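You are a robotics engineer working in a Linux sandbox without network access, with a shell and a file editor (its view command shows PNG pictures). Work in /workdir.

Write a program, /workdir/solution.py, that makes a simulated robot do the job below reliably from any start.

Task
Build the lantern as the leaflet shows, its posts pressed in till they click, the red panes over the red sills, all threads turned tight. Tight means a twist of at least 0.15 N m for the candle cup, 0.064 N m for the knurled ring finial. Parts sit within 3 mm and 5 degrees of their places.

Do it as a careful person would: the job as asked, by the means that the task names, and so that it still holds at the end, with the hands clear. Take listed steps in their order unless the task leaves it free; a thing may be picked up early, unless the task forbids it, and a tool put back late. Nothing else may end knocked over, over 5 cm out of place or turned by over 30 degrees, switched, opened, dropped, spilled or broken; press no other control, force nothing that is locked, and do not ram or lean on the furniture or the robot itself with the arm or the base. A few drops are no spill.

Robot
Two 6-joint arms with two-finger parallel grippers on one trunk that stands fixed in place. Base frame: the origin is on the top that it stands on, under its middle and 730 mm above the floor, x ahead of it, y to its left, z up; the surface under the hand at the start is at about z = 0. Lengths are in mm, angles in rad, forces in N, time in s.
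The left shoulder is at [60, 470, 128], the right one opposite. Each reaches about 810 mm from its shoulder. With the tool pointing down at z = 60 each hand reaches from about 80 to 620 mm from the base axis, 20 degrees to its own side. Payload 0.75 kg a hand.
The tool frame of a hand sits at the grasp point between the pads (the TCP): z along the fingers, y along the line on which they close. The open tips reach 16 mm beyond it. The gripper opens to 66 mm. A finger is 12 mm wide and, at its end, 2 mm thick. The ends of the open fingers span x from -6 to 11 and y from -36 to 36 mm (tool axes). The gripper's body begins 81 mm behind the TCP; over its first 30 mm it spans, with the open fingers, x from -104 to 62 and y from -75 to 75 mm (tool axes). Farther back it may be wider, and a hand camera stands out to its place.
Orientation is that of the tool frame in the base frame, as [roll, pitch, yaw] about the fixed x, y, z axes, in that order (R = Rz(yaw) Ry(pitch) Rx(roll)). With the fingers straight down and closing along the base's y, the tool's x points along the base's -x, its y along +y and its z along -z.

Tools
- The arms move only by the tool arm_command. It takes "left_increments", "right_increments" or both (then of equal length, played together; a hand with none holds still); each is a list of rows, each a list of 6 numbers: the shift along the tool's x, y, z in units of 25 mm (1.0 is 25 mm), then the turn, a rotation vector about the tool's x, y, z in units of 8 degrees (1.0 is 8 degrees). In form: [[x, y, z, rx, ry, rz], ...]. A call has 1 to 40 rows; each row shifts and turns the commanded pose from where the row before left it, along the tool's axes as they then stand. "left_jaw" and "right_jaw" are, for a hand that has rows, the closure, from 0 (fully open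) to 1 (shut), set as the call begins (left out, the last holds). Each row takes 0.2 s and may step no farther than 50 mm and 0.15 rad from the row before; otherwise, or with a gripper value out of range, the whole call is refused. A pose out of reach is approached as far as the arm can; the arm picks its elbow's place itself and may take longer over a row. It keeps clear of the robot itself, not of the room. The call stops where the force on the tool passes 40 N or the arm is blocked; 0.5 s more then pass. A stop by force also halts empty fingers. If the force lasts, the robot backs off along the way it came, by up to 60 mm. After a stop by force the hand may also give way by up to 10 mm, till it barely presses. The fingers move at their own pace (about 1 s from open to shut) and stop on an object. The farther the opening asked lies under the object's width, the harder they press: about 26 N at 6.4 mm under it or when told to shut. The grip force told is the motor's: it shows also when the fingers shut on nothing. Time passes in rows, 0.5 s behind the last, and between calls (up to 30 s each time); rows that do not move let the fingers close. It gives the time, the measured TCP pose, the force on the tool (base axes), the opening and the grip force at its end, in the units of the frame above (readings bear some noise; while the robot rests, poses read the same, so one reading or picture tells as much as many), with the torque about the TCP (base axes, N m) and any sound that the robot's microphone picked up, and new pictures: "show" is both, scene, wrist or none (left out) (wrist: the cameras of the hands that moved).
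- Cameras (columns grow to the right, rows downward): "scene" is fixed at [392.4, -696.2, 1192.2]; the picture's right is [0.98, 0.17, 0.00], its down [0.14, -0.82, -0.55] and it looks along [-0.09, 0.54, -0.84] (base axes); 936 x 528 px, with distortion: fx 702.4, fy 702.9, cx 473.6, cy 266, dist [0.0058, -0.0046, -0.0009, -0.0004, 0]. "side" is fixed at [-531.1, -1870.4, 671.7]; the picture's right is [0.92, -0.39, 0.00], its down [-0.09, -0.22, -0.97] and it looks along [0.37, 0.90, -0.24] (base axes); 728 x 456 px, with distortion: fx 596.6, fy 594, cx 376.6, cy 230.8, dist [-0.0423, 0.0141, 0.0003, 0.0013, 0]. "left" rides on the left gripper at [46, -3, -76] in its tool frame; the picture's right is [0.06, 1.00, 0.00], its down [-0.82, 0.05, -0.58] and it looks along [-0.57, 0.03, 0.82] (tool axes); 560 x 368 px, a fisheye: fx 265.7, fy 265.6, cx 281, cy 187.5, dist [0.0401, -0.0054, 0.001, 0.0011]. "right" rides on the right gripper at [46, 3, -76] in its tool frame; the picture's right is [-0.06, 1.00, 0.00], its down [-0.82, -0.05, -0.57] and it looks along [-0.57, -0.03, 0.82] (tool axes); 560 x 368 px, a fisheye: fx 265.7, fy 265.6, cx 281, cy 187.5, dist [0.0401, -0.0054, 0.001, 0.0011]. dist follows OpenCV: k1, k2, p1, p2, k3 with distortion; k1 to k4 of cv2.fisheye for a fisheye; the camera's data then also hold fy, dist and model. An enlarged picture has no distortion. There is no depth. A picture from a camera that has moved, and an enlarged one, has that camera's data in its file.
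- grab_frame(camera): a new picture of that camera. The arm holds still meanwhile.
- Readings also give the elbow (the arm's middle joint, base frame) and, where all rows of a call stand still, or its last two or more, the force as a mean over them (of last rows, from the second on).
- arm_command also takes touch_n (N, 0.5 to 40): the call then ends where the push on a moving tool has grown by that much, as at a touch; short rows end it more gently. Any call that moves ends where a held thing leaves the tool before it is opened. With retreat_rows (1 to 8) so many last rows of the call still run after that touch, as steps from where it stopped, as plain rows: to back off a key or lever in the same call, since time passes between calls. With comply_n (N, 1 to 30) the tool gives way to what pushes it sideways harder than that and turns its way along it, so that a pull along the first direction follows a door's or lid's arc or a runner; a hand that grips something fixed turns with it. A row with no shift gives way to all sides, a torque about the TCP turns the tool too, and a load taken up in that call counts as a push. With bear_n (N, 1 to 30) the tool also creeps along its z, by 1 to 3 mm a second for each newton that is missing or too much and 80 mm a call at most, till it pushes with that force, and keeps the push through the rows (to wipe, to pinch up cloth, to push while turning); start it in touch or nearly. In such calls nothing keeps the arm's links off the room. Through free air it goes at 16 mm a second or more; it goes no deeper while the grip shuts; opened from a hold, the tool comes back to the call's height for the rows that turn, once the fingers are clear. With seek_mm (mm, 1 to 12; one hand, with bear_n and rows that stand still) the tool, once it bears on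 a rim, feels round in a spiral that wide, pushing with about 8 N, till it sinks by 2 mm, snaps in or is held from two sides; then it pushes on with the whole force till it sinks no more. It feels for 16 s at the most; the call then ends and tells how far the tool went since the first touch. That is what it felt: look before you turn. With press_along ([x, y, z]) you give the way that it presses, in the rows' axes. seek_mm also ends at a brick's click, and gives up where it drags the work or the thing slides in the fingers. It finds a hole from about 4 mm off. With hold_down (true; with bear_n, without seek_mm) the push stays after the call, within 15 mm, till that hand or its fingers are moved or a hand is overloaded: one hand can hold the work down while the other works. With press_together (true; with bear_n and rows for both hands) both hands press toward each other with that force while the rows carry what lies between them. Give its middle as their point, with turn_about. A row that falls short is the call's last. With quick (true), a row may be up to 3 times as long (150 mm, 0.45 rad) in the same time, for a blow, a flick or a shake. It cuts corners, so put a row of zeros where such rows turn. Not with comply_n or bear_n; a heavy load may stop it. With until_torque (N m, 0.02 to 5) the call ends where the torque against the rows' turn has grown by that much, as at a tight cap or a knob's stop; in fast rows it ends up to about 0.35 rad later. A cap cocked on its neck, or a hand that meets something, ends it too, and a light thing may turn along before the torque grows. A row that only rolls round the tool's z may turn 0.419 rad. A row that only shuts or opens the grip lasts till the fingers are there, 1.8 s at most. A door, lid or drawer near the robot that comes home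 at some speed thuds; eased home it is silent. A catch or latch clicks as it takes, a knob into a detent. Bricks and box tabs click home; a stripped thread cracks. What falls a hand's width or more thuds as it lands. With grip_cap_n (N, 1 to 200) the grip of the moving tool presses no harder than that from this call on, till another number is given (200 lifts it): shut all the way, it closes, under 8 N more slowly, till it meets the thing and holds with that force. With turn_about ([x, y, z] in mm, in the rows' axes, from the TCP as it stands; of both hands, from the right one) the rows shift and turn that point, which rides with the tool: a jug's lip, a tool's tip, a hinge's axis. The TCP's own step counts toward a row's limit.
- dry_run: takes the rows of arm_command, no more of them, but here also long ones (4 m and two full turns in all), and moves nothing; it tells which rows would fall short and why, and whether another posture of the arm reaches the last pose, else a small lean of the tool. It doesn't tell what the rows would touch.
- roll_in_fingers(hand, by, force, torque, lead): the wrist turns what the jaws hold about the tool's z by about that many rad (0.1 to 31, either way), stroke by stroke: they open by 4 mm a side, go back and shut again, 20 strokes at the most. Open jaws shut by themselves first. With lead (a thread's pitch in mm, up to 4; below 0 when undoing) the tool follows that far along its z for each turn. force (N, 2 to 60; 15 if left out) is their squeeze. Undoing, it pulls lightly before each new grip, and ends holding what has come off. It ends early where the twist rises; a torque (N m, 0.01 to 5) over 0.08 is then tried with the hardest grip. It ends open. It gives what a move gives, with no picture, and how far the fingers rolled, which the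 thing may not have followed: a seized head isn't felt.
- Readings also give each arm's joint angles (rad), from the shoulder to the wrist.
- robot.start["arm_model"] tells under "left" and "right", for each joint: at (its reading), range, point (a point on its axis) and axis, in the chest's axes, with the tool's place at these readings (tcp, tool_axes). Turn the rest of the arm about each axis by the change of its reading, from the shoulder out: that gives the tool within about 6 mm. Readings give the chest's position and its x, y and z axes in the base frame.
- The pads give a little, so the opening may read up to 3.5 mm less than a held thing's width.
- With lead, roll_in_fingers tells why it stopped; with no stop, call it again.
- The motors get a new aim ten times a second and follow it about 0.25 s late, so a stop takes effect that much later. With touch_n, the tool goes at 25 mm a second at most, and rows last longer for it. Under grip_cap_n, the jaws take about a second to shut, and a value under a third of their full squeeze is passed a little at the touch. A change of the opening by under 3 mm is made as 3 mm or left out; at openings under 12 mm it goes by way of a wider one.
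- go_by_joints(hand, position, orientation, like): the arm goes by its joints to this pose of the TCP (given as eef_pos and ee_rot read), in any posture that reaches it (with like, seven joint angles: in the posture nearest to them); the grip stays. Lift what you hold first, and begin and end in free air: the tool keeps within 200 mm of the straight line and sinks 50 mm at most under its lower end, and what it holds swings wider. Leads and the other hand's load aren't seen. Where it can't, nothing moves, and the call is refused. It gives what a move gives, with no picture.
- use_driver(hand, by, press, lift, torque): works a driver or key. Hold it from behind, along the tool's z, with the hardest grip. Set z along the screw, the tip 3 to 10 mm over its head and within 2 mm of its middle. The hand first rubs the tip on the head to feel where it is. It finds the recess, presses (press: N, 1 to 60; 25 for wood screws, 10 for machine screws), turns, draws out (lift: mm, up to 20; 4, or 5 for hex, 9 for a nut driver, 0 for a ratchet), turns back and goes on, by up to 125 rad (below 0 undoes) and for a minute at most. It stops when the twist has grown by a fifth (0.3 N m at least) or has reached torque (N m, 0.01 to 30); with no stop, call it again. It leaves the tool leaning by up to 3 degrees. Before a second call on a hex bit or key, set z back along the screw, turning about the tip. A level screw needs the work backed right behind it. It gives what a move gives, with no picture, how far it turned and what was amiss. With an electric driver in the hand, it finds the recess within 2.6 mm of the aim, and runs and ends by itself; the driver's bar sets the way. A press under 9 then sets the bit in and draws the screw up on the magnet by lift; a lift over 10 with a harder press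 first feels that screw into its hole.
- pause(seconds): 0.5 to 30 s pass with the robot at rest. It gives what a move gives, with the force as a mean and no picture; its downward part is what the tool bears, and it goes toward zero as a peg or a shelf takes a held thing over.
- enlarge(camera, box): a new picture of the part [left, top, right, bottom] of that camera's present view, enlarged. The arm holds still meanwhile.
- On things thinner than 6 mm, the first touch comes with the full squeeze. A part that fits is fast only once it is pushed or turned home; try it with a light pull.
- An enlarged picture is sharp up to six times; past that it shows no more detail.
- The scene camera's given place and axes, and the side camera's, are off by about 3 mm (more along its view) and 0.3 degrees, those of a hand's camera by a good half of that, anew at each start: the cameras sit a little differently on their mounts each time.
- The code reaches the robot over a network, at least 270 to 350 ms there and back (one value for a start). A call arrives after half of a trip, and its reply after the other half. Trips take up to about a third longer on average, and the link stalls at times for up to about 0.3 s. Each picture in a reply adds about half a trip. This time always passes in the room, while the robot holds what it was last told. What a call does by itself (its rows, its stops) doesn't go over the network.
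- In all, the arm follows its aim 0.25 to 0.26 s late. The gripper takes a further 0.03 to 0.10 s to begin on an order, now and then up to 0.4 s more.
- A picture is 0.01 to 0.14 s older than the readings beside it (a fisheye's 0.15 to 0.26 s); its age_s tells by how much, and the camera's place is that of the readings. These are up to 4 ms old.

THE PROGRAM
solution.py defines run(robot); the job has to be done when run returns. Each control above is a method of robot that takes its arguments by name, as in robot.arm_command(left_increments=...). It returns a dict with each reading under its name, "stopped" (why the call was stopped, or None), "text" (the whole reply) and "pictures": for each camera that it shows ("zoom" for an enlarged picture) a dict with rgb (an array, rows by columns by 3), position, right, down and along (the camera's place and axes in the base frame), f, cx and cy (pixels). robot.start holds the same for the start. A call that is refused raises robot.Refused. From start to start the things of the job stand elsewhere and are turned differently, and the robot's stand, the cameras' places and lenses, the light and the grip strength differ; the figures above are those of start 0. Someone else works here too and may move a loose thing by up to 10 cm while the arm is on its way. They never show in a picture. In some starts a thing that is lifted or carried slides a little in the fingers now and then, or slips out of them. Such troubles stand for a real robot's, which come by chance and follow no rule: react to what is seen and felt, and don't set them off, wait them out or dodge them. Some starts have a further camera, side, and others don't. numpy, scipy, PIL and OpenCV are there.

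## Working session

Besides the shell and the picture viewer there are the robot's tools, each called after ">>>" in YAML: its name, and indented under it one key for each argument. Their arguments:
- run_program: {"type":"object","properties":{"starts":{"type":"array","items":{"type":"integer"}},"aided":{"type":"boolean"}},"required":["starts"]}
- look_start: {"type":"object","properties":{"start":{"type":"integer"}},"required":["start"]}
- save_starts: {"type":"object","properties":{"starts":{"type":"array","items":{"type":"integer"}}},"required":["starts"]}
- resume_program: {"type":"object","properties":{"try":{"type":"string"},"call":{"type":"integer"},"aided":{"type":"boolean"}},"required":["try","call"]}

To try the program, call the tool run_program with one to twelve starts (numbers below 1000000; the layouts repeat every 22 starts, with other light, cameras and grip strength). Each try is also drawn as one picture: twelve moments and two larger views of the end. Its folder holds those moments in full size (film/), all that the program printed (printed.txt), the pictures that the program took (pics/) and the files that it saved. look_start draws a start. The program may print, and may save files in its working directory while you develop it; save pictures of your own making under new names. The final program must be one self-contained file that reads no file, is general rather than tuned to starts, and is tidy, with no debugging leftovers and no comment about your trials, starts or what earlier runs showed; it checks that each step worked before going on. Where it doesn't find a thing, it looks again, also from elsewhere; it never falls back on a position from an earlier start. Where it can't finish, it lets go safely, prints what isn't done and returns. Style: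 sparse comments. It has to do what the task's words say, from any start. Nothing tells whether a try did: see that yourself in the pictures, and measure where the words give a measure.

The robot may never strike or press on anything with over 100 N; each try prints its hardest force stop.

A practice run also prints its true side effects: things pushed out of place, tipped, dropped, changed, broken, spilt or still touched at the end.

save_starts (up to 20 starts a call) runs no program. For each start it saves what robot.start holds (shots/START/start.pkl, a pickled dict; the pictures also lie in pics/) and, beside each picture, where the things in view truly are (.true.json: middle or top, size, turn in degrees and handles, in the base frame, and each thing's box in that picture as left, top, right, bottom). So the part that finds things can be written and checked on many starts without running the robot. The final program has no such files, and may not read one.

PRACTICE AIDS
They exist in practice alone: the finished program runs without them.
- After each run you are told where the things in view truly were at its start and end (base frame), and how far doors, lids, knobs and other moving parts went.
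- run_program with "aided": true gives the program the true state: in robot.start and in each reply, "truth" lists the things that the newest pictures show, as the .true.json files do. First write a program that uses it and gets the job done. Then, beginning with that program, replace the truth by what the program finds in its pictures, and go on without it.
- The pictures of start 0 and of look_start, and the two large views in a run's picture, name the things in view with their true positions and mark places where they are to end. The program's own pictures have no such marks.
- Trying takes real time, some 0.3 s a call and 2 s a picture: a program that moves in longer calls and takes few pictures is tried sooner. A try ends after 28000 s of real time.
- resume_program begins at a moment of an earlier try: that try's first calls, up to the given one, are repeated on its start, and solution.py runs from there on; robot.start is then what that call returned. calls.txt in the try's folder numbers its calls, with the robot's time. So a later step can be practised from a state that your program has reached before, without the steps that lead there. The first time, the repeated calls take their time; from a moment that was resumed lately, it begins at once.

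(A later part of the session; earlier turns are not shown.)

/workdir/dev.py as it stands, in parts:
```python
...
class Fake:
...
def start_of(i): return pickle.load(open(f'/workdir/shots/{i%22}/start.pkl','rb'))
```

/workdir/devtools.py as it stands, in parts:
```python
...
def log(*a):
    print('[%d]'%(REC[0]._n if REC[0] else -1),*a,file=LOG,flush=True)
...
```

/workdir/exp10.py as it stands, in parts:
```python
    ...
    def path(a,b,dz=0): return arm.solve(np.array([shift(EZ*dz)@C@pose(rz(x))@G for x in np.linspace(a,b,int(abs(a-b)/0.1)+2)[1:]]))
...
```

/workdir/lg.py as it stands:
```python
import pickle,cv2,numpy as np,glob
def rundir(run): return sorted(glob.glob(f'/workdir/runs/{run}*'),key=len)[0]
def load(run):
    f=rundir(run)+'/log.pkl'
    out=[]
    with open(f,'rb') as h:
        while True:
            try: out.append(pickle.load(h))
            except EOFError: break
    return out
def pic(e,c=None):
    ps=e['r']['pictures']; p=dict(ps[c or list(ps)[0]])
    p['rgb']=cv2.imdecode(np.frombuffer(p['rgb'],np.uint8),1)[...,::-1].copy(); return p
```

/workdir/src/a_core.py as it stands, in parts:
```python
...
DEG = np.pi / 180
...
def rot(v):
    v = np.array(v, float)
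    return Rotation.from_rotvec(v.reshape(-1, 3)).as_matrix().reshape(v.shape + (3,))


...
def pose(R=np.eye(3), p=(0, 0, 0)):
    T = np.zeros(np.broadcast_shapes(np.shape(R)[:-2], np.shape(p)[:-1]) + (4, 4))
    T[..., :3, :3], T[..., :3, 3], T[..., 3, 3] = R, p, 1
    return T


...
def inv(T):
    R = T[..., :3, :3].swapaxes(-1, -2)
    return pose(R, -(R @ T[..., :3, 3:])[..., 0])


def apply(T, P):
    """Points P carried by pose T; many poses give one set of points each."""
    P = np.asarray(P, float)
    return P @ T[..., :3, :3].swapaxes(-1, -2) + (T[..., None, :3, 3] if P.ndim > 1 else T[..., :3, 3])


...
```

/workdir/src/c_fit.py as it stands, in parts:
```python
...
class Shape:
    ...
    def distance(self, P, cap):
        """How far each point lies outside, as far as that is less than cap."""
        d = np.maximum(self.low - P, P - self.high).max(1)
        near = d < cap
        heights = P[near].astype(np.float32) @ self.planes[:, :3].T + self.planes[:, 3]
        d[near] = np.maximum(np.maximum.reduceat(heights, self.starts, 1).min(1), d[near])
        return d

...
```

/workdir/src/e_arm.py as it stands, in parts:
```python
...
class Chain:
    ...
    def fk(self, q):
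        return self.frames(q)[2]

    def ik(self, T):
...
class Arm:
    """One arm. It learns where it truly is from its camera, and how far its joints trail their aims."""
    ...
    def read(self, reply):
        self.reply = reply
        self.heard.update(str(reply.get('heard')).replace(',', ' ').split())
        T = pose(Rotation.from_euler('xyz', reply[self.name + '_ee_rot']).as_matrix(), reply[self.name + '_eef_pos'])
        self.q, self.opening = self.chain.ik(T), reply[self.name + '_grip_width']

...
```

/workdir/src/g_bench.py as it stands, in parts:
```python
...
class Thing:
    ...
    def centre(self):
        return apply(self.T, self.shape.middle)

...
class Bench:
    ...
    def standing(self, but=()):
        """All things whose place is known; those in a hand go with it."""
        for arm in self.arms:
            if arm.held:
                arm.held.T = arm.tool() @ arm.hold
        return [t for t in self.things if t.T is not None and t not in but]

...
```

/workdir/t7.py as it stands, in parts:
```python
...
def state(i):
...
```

View /workdir/v/a.png

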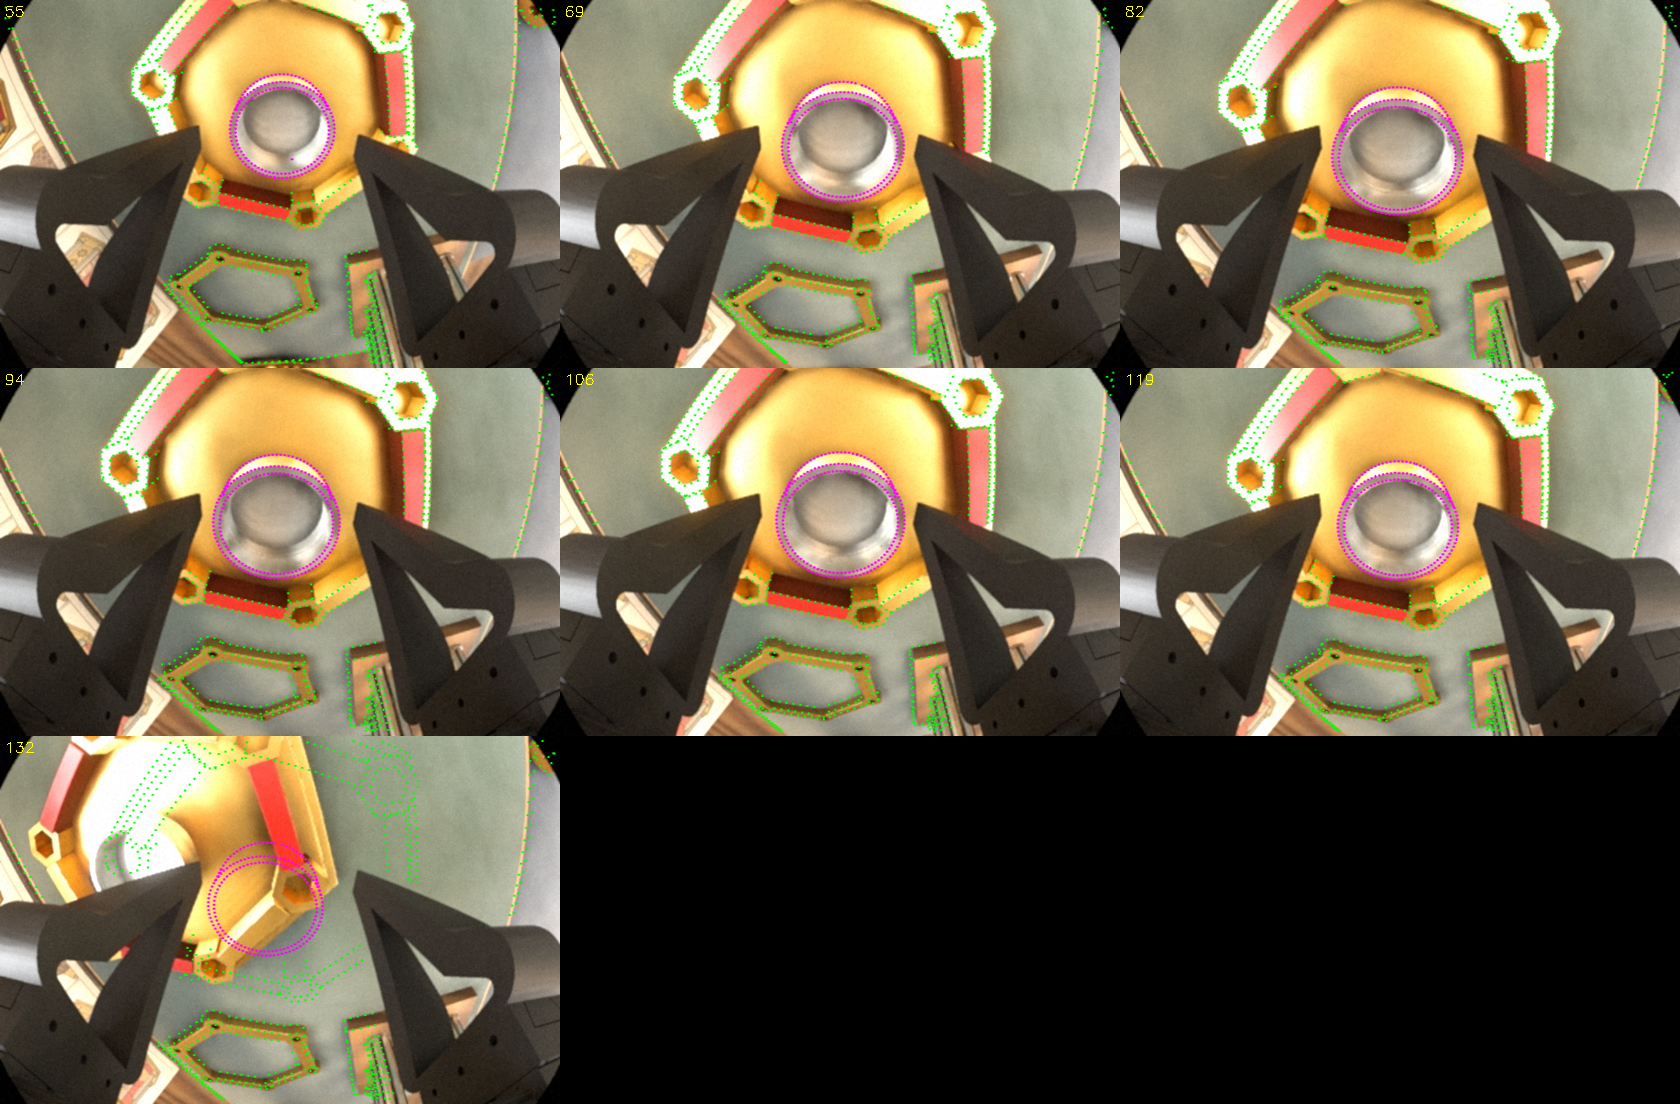

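View /workdir/v/b.png

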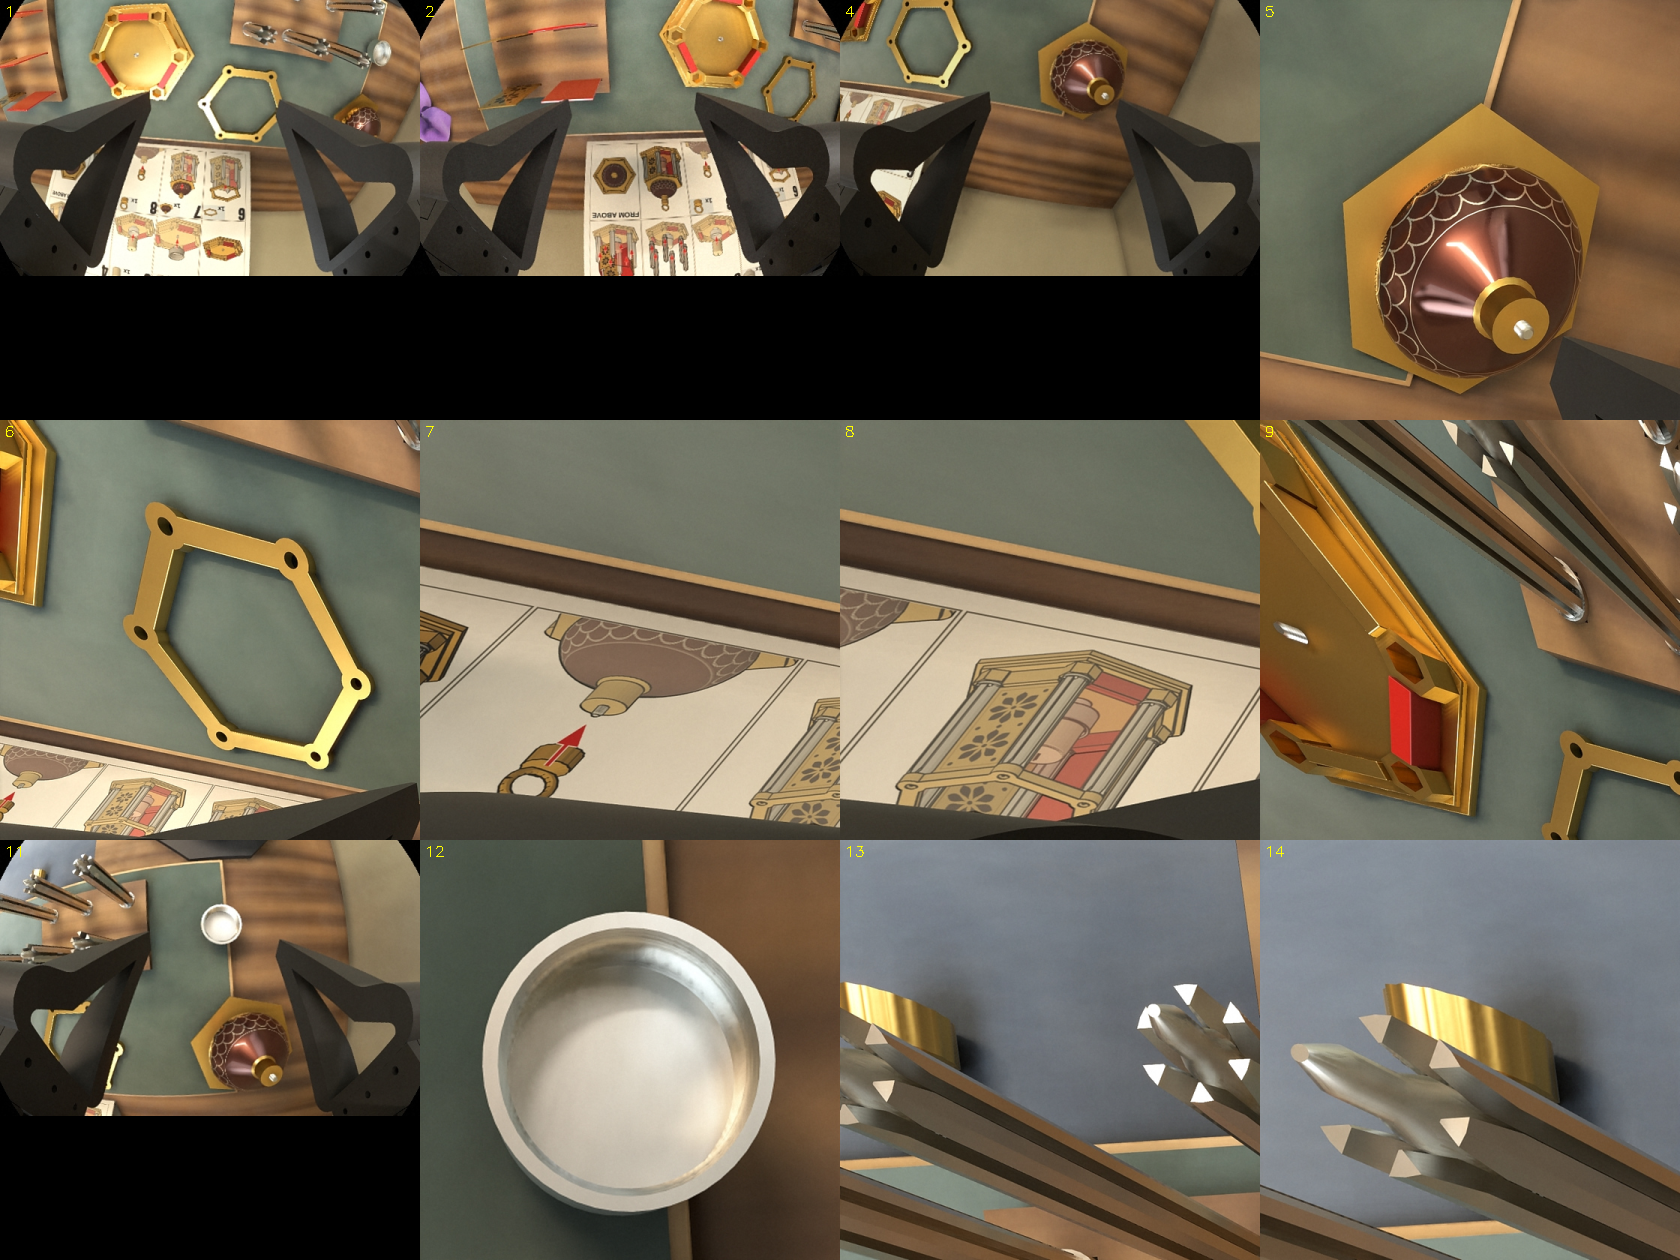

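```bash
cd /workdir && cat > calls.py <<'E'
import sys; from lg import *
np.set_printoptions(precision=2,suppress=True,linewidth=220)
L=load(sys.argv[1]); a,b=int(sys.argv[2]),int(sys.argv[3])
for e in L:
    if a<=e['n']<=b and e['name']=='arm_command':
        h='left' if 'left_increments' in e['kw'] else 'right'; r=e['r']; rows=np.array(e['kw'][h+'_increments'])
        print(e['n'],h[0],'rows',len(rows),'jaw',round(e['kw'].get(h+'_jaw',-1),2),'p',np.array(r[h+'_eef_pos']),'r',np.array(r[h+'_ee_rot']),'F',np.round(r[h+'_contact_force']),'T',np.array(r[h+'_torque']),'w',r[h+'_grip_width'],r[h+'_grasp_force'],r['stopped'] or '',r.get('heard') or '')
E
python calls.py 016_start10 106 132; grep "FOUND\|^\[1[12]\]" runs/016_start12/log.txt; python - <<'E'
from lg import *
L=load('016_start10'); print(L[131]['r']['text']); print([k for k in L[131]['r']])
E
```

```text
107 l rows 5 jaw -1 p [367.4  94.9  52.3] r [ 3.11  0.06 -1.85] F [ 1. -1. -2.] T [-0.09 -0.04  0.01] w 62.1 0.2  
108 l rows 5 jaw -1 p [373.2  98.8  53.3] r [ 3.11  0.06 -1.85] F [ 1. -2. -2.] T [ 0.    0.04 -0.01] w 62.1 0.1  
109 l rows 5 jaw -1 p [371.2  95.9  54.2] r [ 3.11  0.05 -1.84] F [ 3. -5. -1.] T [0.05 0.06 0.03] w 62.1 0.1  
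110 l rows 3 jaw 1.0 p [371.3  95.1  55.1] r [ 3.12  0.05 -1.85] F [ 4. -4. -0.] T [-0.02  0.01  0.02] w 42.9 5.0  
111 l rows 11 jaw -1 p [371.2  95.3  54.6] r [ 3.08  0.01 -2.75] F [-2.  4.  4.] T [-0.1  -0.07  0.04] w 42.9 4.7  
112 l rows 11 jaw -1 p [370.7  95.7  50.9] r [ 3.09 -0.05  2.64] F [-2.  4.  5.] T [-0.03  0.1   0.05] w 42.4 8.6  
113 l rows 11 jaw -1 p [371.5  95.7  50.7] r [ 3.14 -0.07  1.73] F [ 0. -0.  2.] T [0.15 0.18 0.02] w 42.4 8.1  
114 l rows 11 jaw -1 p [371.8  95.9  50.3] r [-3.09 -0.04  0.83] F [ 8. -6. -1.] T [0.22 0.12 0.07] w 42.4 8.4  
115 l rows 10 jaw -1 p [370.5  95.8  50.3] r [-3.07  0.01  0.04] F [ 4. -3. -3.] T [ 0.08 -0.08  0.06] w 42.4 8.4  
116 l rows 3 jaw 0.05 p [370.4  95.7  50.5] r [-3.07  0.01  0.03] F [ 1. -2.  1.] T [0.01 0.08 0.02] w 62.4 0.2  
117 l rows 40 jaw -1 p [369.3  94.1  56.1] r [ 3.12  0.05 -1.86] F [ 3. -4. -1.] T [ 0.01  0.01 -0.01] w 62.4 0.1  
118 l rows 1 jaw -1 p [369.3  94.1  56.1] r [ 3.12  0.05 -1.86] F [ 2. -3. -2.] T [-0.03 -0.02 -0.04] w 62.4 0.0  
120 l rows 6 jaw -1 p [368.3  95.5  51.2] r [ 3.11  0.06 -1.86] F [-1.  1.  0.] T [-0.11 -0.05 -0.01] w 62.4 0.0  
121 l rows 6 jaw -1 p [367.4  96.   51.8] r [ 3.1   0.07 -1.86] F [ 0. -1. -3.] T [-0.11 -0.04  0.01] w 62.4 0.0  
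122 l rows 6 jaw -1 p [368.8  97.   54.4] r [ 3.11  0.07 -1.86] F [ 2. -2. -2.] T [ 0.11  0.1  -0.04] w 62.4 0.0  
123 l rows 3 jaw 1.0 p [369.7  95.7  55.7] r [ 3.12  0.07 -1.86] F [0. 0. 0.] T [-0.11  0.04  0.  ] w 42.6 8.8  
124 l rows 11 jaw -1 p [368.3  94.1  54.1] r [ 3.08  0.01 -2.75] F [-5.  6.  5.] T [0.05 0.01 0.07] w 42.1 5.5  
125 l rows 11 jaw -1 p [370.1  94.7  50.8] r [ 3.09 -0.04  2.62] F [-4.  5.  4.] T [ 0.01 -0.06  0.02] w 41.9 6.5  
126 l rows 11 jaw -1 p [370.2  94.9  50.4] r [ 3.14 -0.07  1.73] F [ 4. -4.  0.] T [0.14 0.16 0.07] w 41.9 6.2  
127 l rows 11 jaw -1 p [370.4  95.   50.6] r [-3.1  -0.04  0.83] F [ 7. -6. -0.] T [0.17 0.1  0.13] w 42.9 8.1  
128 l rows 10 jaw -1 p [367.2  93.4  51.8] r [-3.08  0.01  0.02] F [ 6. -7. -0.] T [0.19 0.02 0.  ] w 35.6 6.2  
129 l rows 3 jaw 0.05 p [367.5  93.2  52. ] r [-3.08  0.01  0.01] F [ 1. -2. -1.] T [0.03 0.09 0.05] w 62.4 0.0  
130 l rows 40 jaw -1 p [363.3  89.4  58.1] r [ 3.12  0.05 -1.88] F [-1. -5. -0.] T [ 0.    0.   -0.16] w 61.9 0.0  
131 l rows 1 jaw -1 p [363.3  89.4  58.1] r [ 3.12  0.05 -1.88] F [-1. -7.  1.] T [-0.02  0.03 -0.1 ] w 61.9 0.1  
[11]   look left  score 0.76 corr [-2.   0.5 -0.1 -0.1  0.1  0. ] sd [0.3 0.3 0.3 0.1 0.1 0.1]
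[11]    guesses candle 0.42/0.69[267, 451, 33] 0.41/0.57[269, 450, 33]
[12]    guesses candle 0.72/0.84[270, 451, 42] 0.45/0.56[269, 451, 42]
[12]    guesses candle cup 0.38/0.52[162, 243, 30] 0.28/0.46[324, 483, 15]
[82] FOUND dome (array([422., 478.,  58.]), 8)
[82] FOUND crown ring (array([406., 229.,  15.]), 0)
[82] FOUND candle (array([270., 451.,  42.]), 2)
[82] FOUND candle cup None
[82] FOUND finial (array([140., 172.,  14.]), 93)
clock: 352.1
left_eef_pos: [363.3, 89.4, 58.1]
left_ee_rot: [3.119, 0.049, -1.881]
left_contact_force: [-1.4, -6.7, 0.8]
left_mean force: [-0.29, -5.22, 0.72]
left_torque: [-0.02, 0.03, -0.1]
left_grip_width: 61.9
left_grasp_force: 0.1
left_joint angles: [0.909, 0.564, 0.0, 1.319, -0.028, 1.306, 2.176]
left_elbow: [188.9, 304.0, 350.1]
right_eef_pos: [370.3, -84.2, 228.4]
right_ee_rot: [-3.129, 0.536, -1.519]
right_contact_force: [3.8, 4.1, 1.4]
right_mean force: [4.27, 3.45, 1.32]
right_torque: [-0.05, 0.09, 0.03]
right_grip_width: 66.0
right_grasp_force: 0.1
right_joint angles: [0.737, 0.218, 0.0, 1.379, 0.428, 1.21, -0.969]
right_elbow: [151.0, -387.0, 408.0]
left joints allow a turn about the tool's z of: [5.236, -0.873]
chest position: [-0.1, 0.1, 128.0]
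chest axes: [[1.0, 0.0, 0.0], [0.0, 1.0, 0.0], [0.0, 0.0, 1.0]]
['stopped', 'text', 'clock', 'left_eef_pos', 'left_ee_rot', 'left_contact_force', 'left_mean force', 'left_torque', 'left_grip_width', 'left_grasp_force', 'left_joint angles', 'left_elbow', 'right_eef_pos', 'right_ee_rot', 'right_contact_force', 'right_mean force', 'right_torque', 'right_grip_width', 'right_grasp_force', 'right_joint angles', 'right_elbow', "left joints allow a turn about the tool's z of", 'chest position', 'chest axes', 'pictures']
```

View /workdir/runs/016_start10/film.png

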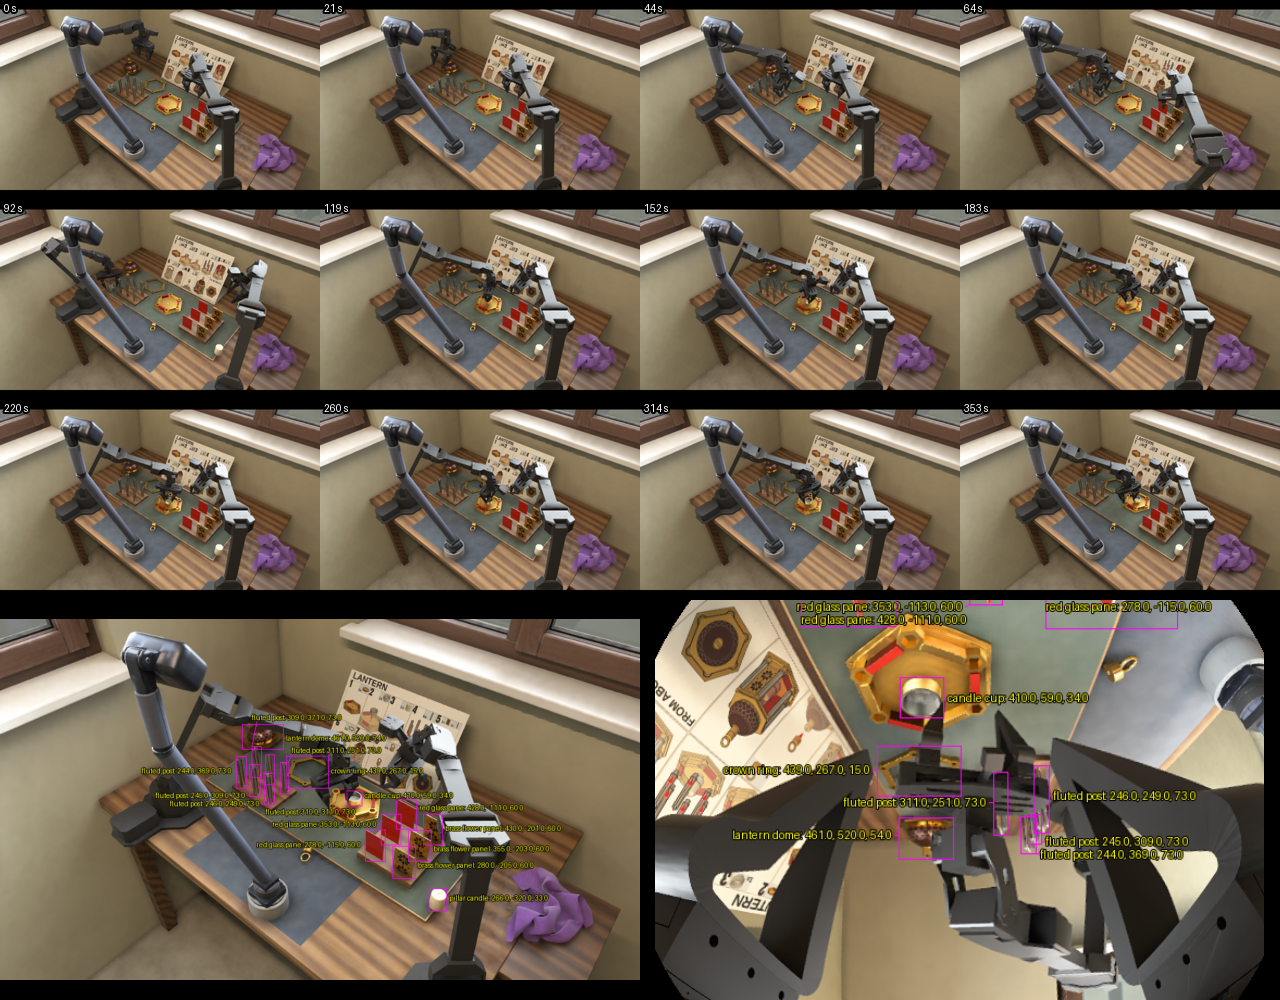

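```bash
cd /workdir && export OMP_NUM_THREADS=1 OPENBLAS_NUM_THREADS=1; cat > aims.py <<'E'
from dev import *
def aims(run):
    L=load(run); s=start_of(int(run.split('start')[1])); s={**L[0]['r'],'pictures':{c:pic(L[0],c) for c in L[0]['r']['pictures']}}
    arms={h:Arm(Fake(s),h) for h in ('left','right')}; A={h:a.chain.fk(a.q) for h,a in arms.items()}; out={}
    for e in L[1:]:
        if e['name']!='arm_command': continue
        h='left' if 'left_increments' in e['kw'] else 'right'
        for r in e['kw'][h+'_increments']: A[h]=A[h]@pose(rot(np.array(r[3:])*8*DEG),np.array(r[:3])*25)
        arms[h].read(e['r']); out[e['n']]=(h,arms[h].chain.ik(A[h]),arms[h].q,e['r'],e['kw'])
    return out,arms
if __name__=='__main__':
  import re
  for run in sys.argv[1:]:
    O,_=aims(run); s=''
    for m in re.finditer(r'\[(\d+)\]   =turn',open(rundir(run)+'/log.txt').read()):
        h,a,q,r,_=O[int(m[1])]; s+='%s:%.0f/%.2f/%.1f  '%(m[1],(a-q)[5]*1000,r[h+'_torque'][2],r[h+'_grasp_force'])
    print(s)
E
python aims.py 016_start21 016_start10
```

```text
80:8/0.05/9.0  81:3/0.04/8.4  82:8/0.06/6.7  83:6/0.00/8.9  84:-0/0.05/8.5  93:4/0.02/6.3  94:2/0.04/6.0  95:6/0.03/7.1  96:3/0.01/6.2  97:6/0.08/6.4  105:6/0.06/7.6  106:6/0.04/8.2  107:9/0.06/6.2  108:7/0.08/6.5  109:3/0.04/6.1  118:8/0.07/7.8  119:7/0.02/6.9  120:5/0.04/7.1  121:7/0.04/7.3  122:12/0.05/7.4  131:6/0.05/5.7  132:6/0.05/5.8  133:9/0.09/5.3  134:13/0.03/7.1  135:8/0.06/6.7  141:12/0.03/6.7  142:5/0.04/6.6  143:7/0.04/6.4  144:14/0.15/7.4  151:24/0.20/11.3  152:21/0.25/12.4  153:23/0.31/13.3  922:10/0.08/12.3  930:17/0.07/11.8  937:12/0.11/10.7  942:18/0.10/11.1  949:19/0.10/11.5  955:14/0.07/11.6  961:17/0.10/10.9  969:-1/0.09/9.9  976:18/0.09/11.8  982:12/0.12/10.8  990:10/0.06/11.3  997:8/0.14/12.1  1005:11/0.13/11.1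  1010:7/0.08/10.8  1016:13/0.09/11.3  1023:22/0.11/11.4  1029:12/0.16/11.4  1037:12/0.16/9.9  1042:5/0.20/11.1  1050:19/0.19/10.8  
61:9/0.05/8.5  62:10/0.02/7.9  63:8/0.06/8.6  64:10/0.05/7.9  65:10/0.02/8.1  74:12/0.04/8.7  75:10/0.11/8.3  76:5/0.09/8.1  77:8/0.07/9.1  78:10/0.02/8.4  86:13/0.01/8.9  87:6/0.08/8.7  88:7/0.05/8.9  89:8/0.03/8.9  90:6/0.06/8.4  98:13/0.03/9.7  99:7/0.04/8.7  100:9/0.04/9.3  101:11/0.02/9.0  102:8/0.01/8.8  111:5/0.04/4.7  112:13/0.05/8.6  113:10/0.02/8.1  114:5/0.07/8.4  115:6/0.06/8.4  124:8/0.07/5.5  125:2/0.02/6.5  126:8/0.07/6.2  127:14/0.13/8.1  128:7/0.00/6.2  
```

```bash
cd /workdir && export OMP_NUM_THREADS=1 OPENBLAS_NUM_THREADS=1; python - <<'E'
from t7 import *
for i in (9,11,14,20):
    j,d=state(i); f=d['finial']; B=j.board.T
    print(i,f.centre.round(),apply(inv(B),f.centre).round(),(B[:3,:3].T@f.T[:3,2]).round(2),[(t.name,t.shape.distance(apply(inv(t.T),apply(f.T,f.shape.points)),30).min().round(1)) for t in j.standing([f]) if t.shape.distance(apply(inv(t.T),apply(f.T,f.shape.points)),30).min()<25])
E
grep -h "FOUND finial" runs/01[2-6]*/log.txt | head -30; python calls.py 015_start10 120 215 | awk '{print $1,$4,$6, $(NF-3),$(NF-1),$NF}' | tr '\n' ';' | cut -c1-2500
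```

```text
9 [186.  77.  10.] [-188.   17.   -0.] [-0.76 -0.62 -0.22] [('board', np.float64(1.6))]
11 [160.  50.  10.] [-165.   16.   -0.] [ 0.22 -0.95 -0.22] [('board', np.float64(-4.5))]
14 [173.  53.  10.] [-180.   43.   -0.] [-0.21 -0.95 -0.22] [('board', np.float64(2.0))]
20 [208. -64.  10.] [-169. -108.   -0.] [-0.45  0.86 -0.22] [('board', np.float64(-5.0))]
[37] FOUND finial None
[29] FOUND finial None
[31] FOUND finial None
[31] FOUND finial None
[42] FOUND finial None
[25] FOUND finial (array([175.,  88.,  11.]), 105)
[31] FOUND finial (array([248.,   8.,  22.]), 103)
[22] FOUND finial (array([175.,  34.,  13.]), 105)
[82] FOUND finial (array([140., 172.,  14.]), 93)
[23] FOUND finial (array([174., -74.,  10.]), 104)
121 3 1.0 -0.01] 43.4 6.3;122 7 -1 0.19] 43.2 9.9;123 6 -1 0.21] 43.2 9.1;124 7 -1 0.18] 42.4 6.6;125 6 -1 0.17] 42.4 6.3;126 7 -1 0.11] 42.4 5.5;127 6 -1 0.12] 42.1 5.9;128 7 -1 ] 42.9 8.3;129 6 -1 0.12] 42.9 7.7;130 7 -1 ] 43.4 8.6;131 6 -1 ] 43.4 8.8;132 7 -1 0.22] 43.2 8.0;133 6 -1 0.16] 43.2 7.6;134 7 -1 0.26] 42.4 6.2;135 6 -1 0.18] 42.4 5.6;136 7 -1 0.06] 42.4 5.6;137 6 -1 0.05] 42.1 5.8;138 7 -1 0.13] 43.2 7.7;139 6 -1 0.08] 43.2 8.1;142 3 0.15 0.01] 55.9 0.0;143 32 -1 ] 55.9 0.1;146 6 -1 -0.02] 55.9 0.0;147 5 -1 0.01] 55.9 0.2;148 3 1.0 0.01] 43.4 4.4;149 6 -1 -0.02] 42.4 2.1;150 6 -1 0.03] 42.4 2.3;151 6 -1 0.11] 43.4 4.7;152 6 -1 ] 43.4 5.4;153 6 -1 0.03] 42.6 2.8;154 6 -1 ] 42.6 3.0;155 6 -1 ] 43.4 5.2;156 6 -1 0.12] 43.4 4.8;159 3 0.15 0.02] 56.4 0.1;160 11 -1 -0.02] 56.4 0.1;163 3 1.0 0.03] 43.2 9.3;164 6 -1 0.07] 42.4 6.5;165 6 -1 0.06] 42.4 6.5;166 6 -1 0.27] 43.2 8.7;167 6 -1 0.21] 43.2 8.8;168 6 -1 0.08] 42.6 7.0;169 6 -1 0.06] 42.6 6.7;170 6 -1 0.21] 43.2 8.5;171 6 -1 0.19] 43.2 8.0;174 3 0.15 0.05] 56.2 0.1;175 11 -1 -0.01] 56.2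 0.1;178 6 -1 ] 56.2 0.0;179 3 1.0 ] 43.2 12.0;180 6 -1 0.17] 42.4 12.2;181 6 -1 0.15] 42.4 11.8;182 6 -1 ] 42.9 14.5;183 6 -1 0.28] 42.9 14.5;184 6 -1 0.09] 42.4 13.1;185 6 -1 0.08] 42.4 12.8;186 6 -1 0.31] 42.9 14.7;187 6 -1 0.28] 42.9 14.2;190 3 0.15 0.03] 55.9 0.1;191 11 -1 -0.02] 55.9 0.1;194 7 -1 -0.01] 55.9 0.0;195 5 -1 -0.03] 55.9 0.0;196 3 1.0 -0.02] 42.9 24.0;197 6 -1 0.28] 42.1 21.9;198 6 -1 0.19] 42.1 21.8;199 6 -1 0.42] 42.6 23.5;200 6 -1 0.43] 42.6 23.7;201 6 -1 0.12] 42.1 21.8;202 6 -1 0.11] 42.1 22.1;203 5 -1 0.53] 41.9 20.8;204 6 -1 0.48] 41.9 20.5;207 3 0.15 0.01] 55.9 0.0;208 11 -1 -0.03] 55.9 0.0;
```

```bash
cd /workdir && export OMP_NUM_THREADS=1 OPENBLAS_NUM_THREADS=1; python - <<'E'
from lg import *
import collections,os
C=collections.Counter(); S=collections.Counter()
for d in sorted(glob.glob('runs/*')):
    if not os.path.exists(d+'/log.pkl'): continue
    for e in load(d[5:]):
        r=e['r']
        for h in ('left','right'):
            if r.get(h+'_grip_width',9)<3: C[d[5:8],r[h+'_grip_width']]+=1
        if r.get('stopped'): S[r['stopped'][:110]]+=1
        if r.get('heard'): S['heard '+str(r['heard'])]+=1
print(sorted(C.items())); print(S.most_common(12))
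E
awk -F'[][]' '$2>=440' runs/016_start21/log.txt | grep "look\|fit" | awk '{for(i=1;i<=NF;i++) if($i=="score") s=$(i+1); if($2=="look") printf("\n%s %s%s %s",$1,substr($3,1,1),($4=="zoom"?"z":""),s); else printf(" %s %s",$3,s)}' | tr '\n' ';' | sed 's/0\././g' | cut -c1-5200
```

```text
[(('007', 0.0), 8), (('016', 0.0), 21), (('016', 1.0), 17), (('016', 1.2), 141)]
[('heard snap', 22), ('stopped in row 6 (left hand): the arm was blocked (upper arm on something outside); the commanded pose is now ', 1), ('stopped in row 8 (left hand): the arm was blocked (upper arm on something outside); the commanded pose is now ', 1), ('stopped in row 14 (left hand): the force on the tool passed its limit at 40 N (the readings are from after the', 1), ('stopped in row 13 (left hand): the force on the tool passed its limit at 40 N (the readings are from after the', 1), ('stopped in row 3 (left hand): the held thing left the tool; the commanded pose is now the measured one', 1)]
;[446] rz .59 POST .83/.80;[447] r .78;[450] l .93 PANE .88/.23;[453] l .95 PANE .76/.12;[457] l .91 PANE .91/.23;[461] l .70 PANE .86/.30;[462] rz .77 PANE .86/.68;[470] l .71 PANE .83/.30;[471] rz .76 PANE .87/.67;[472] l .69 PANE .86/.31;[473] rz .76 PANE .88/.67;[474] l .70 PANE .84/.31;[475] rz .76 PANE .87/.67;[478] l .70 PANE .84/.30;[479] rz .77 PANE .88/.74;[481] l .67 PANE .91/.35;[482] rz .76 PANE .89/.58;[484] l .70 PANE .80/.29;[485] rz .77 PANE .66/.45;[487] l .75 PANE .30/.00 PANE .67/.09;[488] rz .80 PANE .85/.53;[492] rz .81 PANE .77/.22;[493] r .73;[496] l .91 PANE .70/.19;[498] l .86 PANE .65/.08;[502] l .68 PANE .76/.30;[505] l .63 PANE .63/.19;[506] rz .80 PANE .95/.80;[515] l .67 PANE .60/.16;[516] rz .80 PANE .90/.77;[524] l .65 PANE .61/.04;[525] rz .80 PANE .89/.79;[526] l .68 PANE .59/.07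;[527] rz .80 PANE .89/.77;[529] l .71 PANE .60/.18;[530] rz .79 PANE .90/.64;[531] l .71 PANE .69/.19;[532] rz .80 PANE .84/.39;[541] l .66 PANE .65/.08;[542] rz .80 PANE .75/.38;[546] l .63 PANE .67/.25;[547] rz .80 PANE .69/.29;[549] l .71 PANE .60/.07;[550] rz .79 PANE .88/.57;[551] l .69 PANE .63/.24;[552] rz .79 PANE .86/.49;[557] l .68 PANE .61/.17;[558] rz .80 PANE .83/.76;[561] l .70 PANE .65/.19;[562] rz .80 PANE .91/.78;[567] l .71 PANE .62/.09;[568] rz .80 PANE .84/.76;[570] l .71 PANE .69/.26;[571] rz .80 PANE .92/.73;[573] l .71 PANE .59/.21;[574] rz .80 PANE .88/.74;[578] rz .81 PANE .82/.21;[579] r .61;[582] r .57 PANE .72/.25;[584] r .57 PANE .62/.22;[588] r .59 PANE .61/.09;[591] r .64 PANE .52/.15;[592] lz .69 PANE .95/.82;[601] r .60 PANE .75/.09;[602] lz .69 PANE .97/.82;[604] r .62 PANE .73/.11;[605] lz .69 PANE .95/.81;[607] r .67 PANE .72/.00;[608] lz .68 PANE .89/.71;[610] r .64 PANE .62/.00;[611] lz .67 PANE .91/.83;[613] r .62 PANE .40/.00 PANE .40/.10;[614] lz .72 PANE .53/.45;[618] lz .66 PANE .81/.34;[619] l .60;[621] r .63 PANE .68/.18;[623] r .63 PANE .74/.24;[627] r .64 PANE .88/.25;[629] r .61 PANE .81/.20;[630] lz .82 PANE .99/.88;[638] r .62 PANE .77/.30;[639] lz .82 PANE .99/.84;[641] r .59 PANE .74/.30;[642] lz .83 PANE .99/.86;[643] r .60 PANE .73/.28;[644] lz .83 PANE .99/.86;[650] r .58 PANE .71/.27;[651] lz .84 PANE .99/.85;[653] r .61 PANE .74/.28;[654] lz .84 PANE .98/.85;[656] r .60 PANE .69/.27;[657] lz .85 PANE .89/.75;[659] r .66 PANE .64/.09;[660] lz .83 PANE .79/.60;[664] lz .76 PANE .70/.04;[665] l .70;[667] r .65 PANE .53/.09;[670] r .61 PANE .80/.31;[674] r .70 PANE .73/.22;[677] r .53 PANE .66/.16;[678] lz .75 PANE .80/.39;[687] r .57 PANE .74/.06;[688] lz .75 PANE .72/.29;[692] r .58 PANE .69/.07;[693] lz .75 PANE .76/.30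;[695] r .58 PANE .70/.08;[696] lz .77 PANE .76/.40;[697] r .58 PANE .62/.06;[698] lz .76 PANE .82/.41;[702] r .57 PANE .67/.06;[703] lz .75 PANE .82/.46;[705] r .60 PANE .68/.09;[706] lz .77 PANE .70/.33;[708] r .62 PANE .65/.19;[709] lz .79 PANE .71/.30;[711] r .65 PANE .57/.21;[712] lz .75 PANE .78/.15;[716] lz .76 PANE .93/.30;[717] l .79;[719] r .61 PANE .60/.19;[722] r .62 PANE .70/.17;[726] r .79 PANE .75/.00;[730] r .57 PANE .65/.21;[731] lz .75 PANE .95/.00;[740] r .56 PANE .62/.16;[741] lz .76 PANE .95/.31;[749] r .57 PANE .64/.30;[750] lz .76 PANE .95/.31;[758] r .58 PANE .56/.21;[759] lz .77 PANE .94/.42;[764] r .57 PANE .66/.28;[765] lz .77 PANE .94/.31;[767] r .59 PANE .70/.24;[768] lz .75 PANE .90/.34;[770] r .61 PANE .63/.21;[771] lz .76 PANE .89/.02;[773] r .66 PANE .77/.18;[774] lz .77 PANE .59/.09;[778] lz .67 PANE .84/.11;[779] l .72;[781] l .82 RING .96/.90;[783] l .83 RING .97/.92;[788] l .74 RING .96/.92;[792] l .71 RING .89/.83;[793] rz .72 RING .84/.74;[796] l .73 RING .86/.81;[797] rz .72 RING .82/.75;[799] l .73 RING .86/.79;[800] rz .75 RING .83/.76;[804] rz .81 RING .82/.77;[805] r .72;[807] l .76 DOME .89/.83;[810] l .75 DOME .89/.82;[815] l .74 DOME .86/.77;[817] l .00 DOME .88/.81;[818] rz .79 DOME .63/.48;[827] l .00 DOME .89/.83;[828] rz .78 DOME .67/.55;[836] l .00 DOME .89/.81;[837] rz .78 DOME .71/.62;[845] l .00 DOME .87/.78;[846] rz .78 DOME .67/.58;[848] l .00 DOME .89/.81;[849] rz .78 DOME .69/.59;[853] l .00 DOME .87/.81;[854] rz .78 DOME .66/.58;[856] l .89 DOME .85/.78;[857] rz .78 DOME .75/.67;[860] rz .82 DOME .72/.60;[861] r .70;[863] r .88 FINIAL .70/.52;[866] r .88 FINIAL .64/.39;[870] r .85 FINIAL .56/.42;[875] r .70 FINIAL .63/.31;[876] lz .76 FINIAL .58/.21;[881] r .73 FINIAL .60/.25;[882] lz .68 FINIAL .52/.35;[891] r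 .66 FINIAL .58/.33;[892] lz .68 FINIAL .69/.48;[897] r .64 FINIAL .59/.31;[898] lz .68 FINIAL .75/.62;[902] r .62 FINIAL .58/.22;[903] lz .68 FINIAL .72/.43;[908] r .65 FINIAL .59/.22;[909] lz .62 FINIAL .73/.51;[912] r .62 FINIAL .59/.21;[913] lz .68 FINIAL .72/.28;[918] l .84 FINIAL .74/.61;[925] l .79 FINIAL .68/.54;[933] l .79 FINIAL .70/.58;[940] l .78 FINIAL .65/.54;[945] l .78 FINIAL .61/.44;[952] l .80 FINIAL .84/.68;[958] l .80 FINIAL .66/.46;[964] l .81 FINIAL .65/.53;[972] l .78 FINIAL .79/.62;[979] l .79 FINIAL .58/.44;[985] l .78 FINIAL .64/.48;[993] l .80 FINIAL .66/.55;[1000] l .81 FINIAL .62/.49;[1008] l .79 FINIAL .70/.60;[1013] l .81 FINIAL .79/.65;[1019] l .79 FINIAL .64/.44;[1026] l .75 FINIAL .80/.54;[1032] l .70 FINIAL .74/.56;[1040] l 
```

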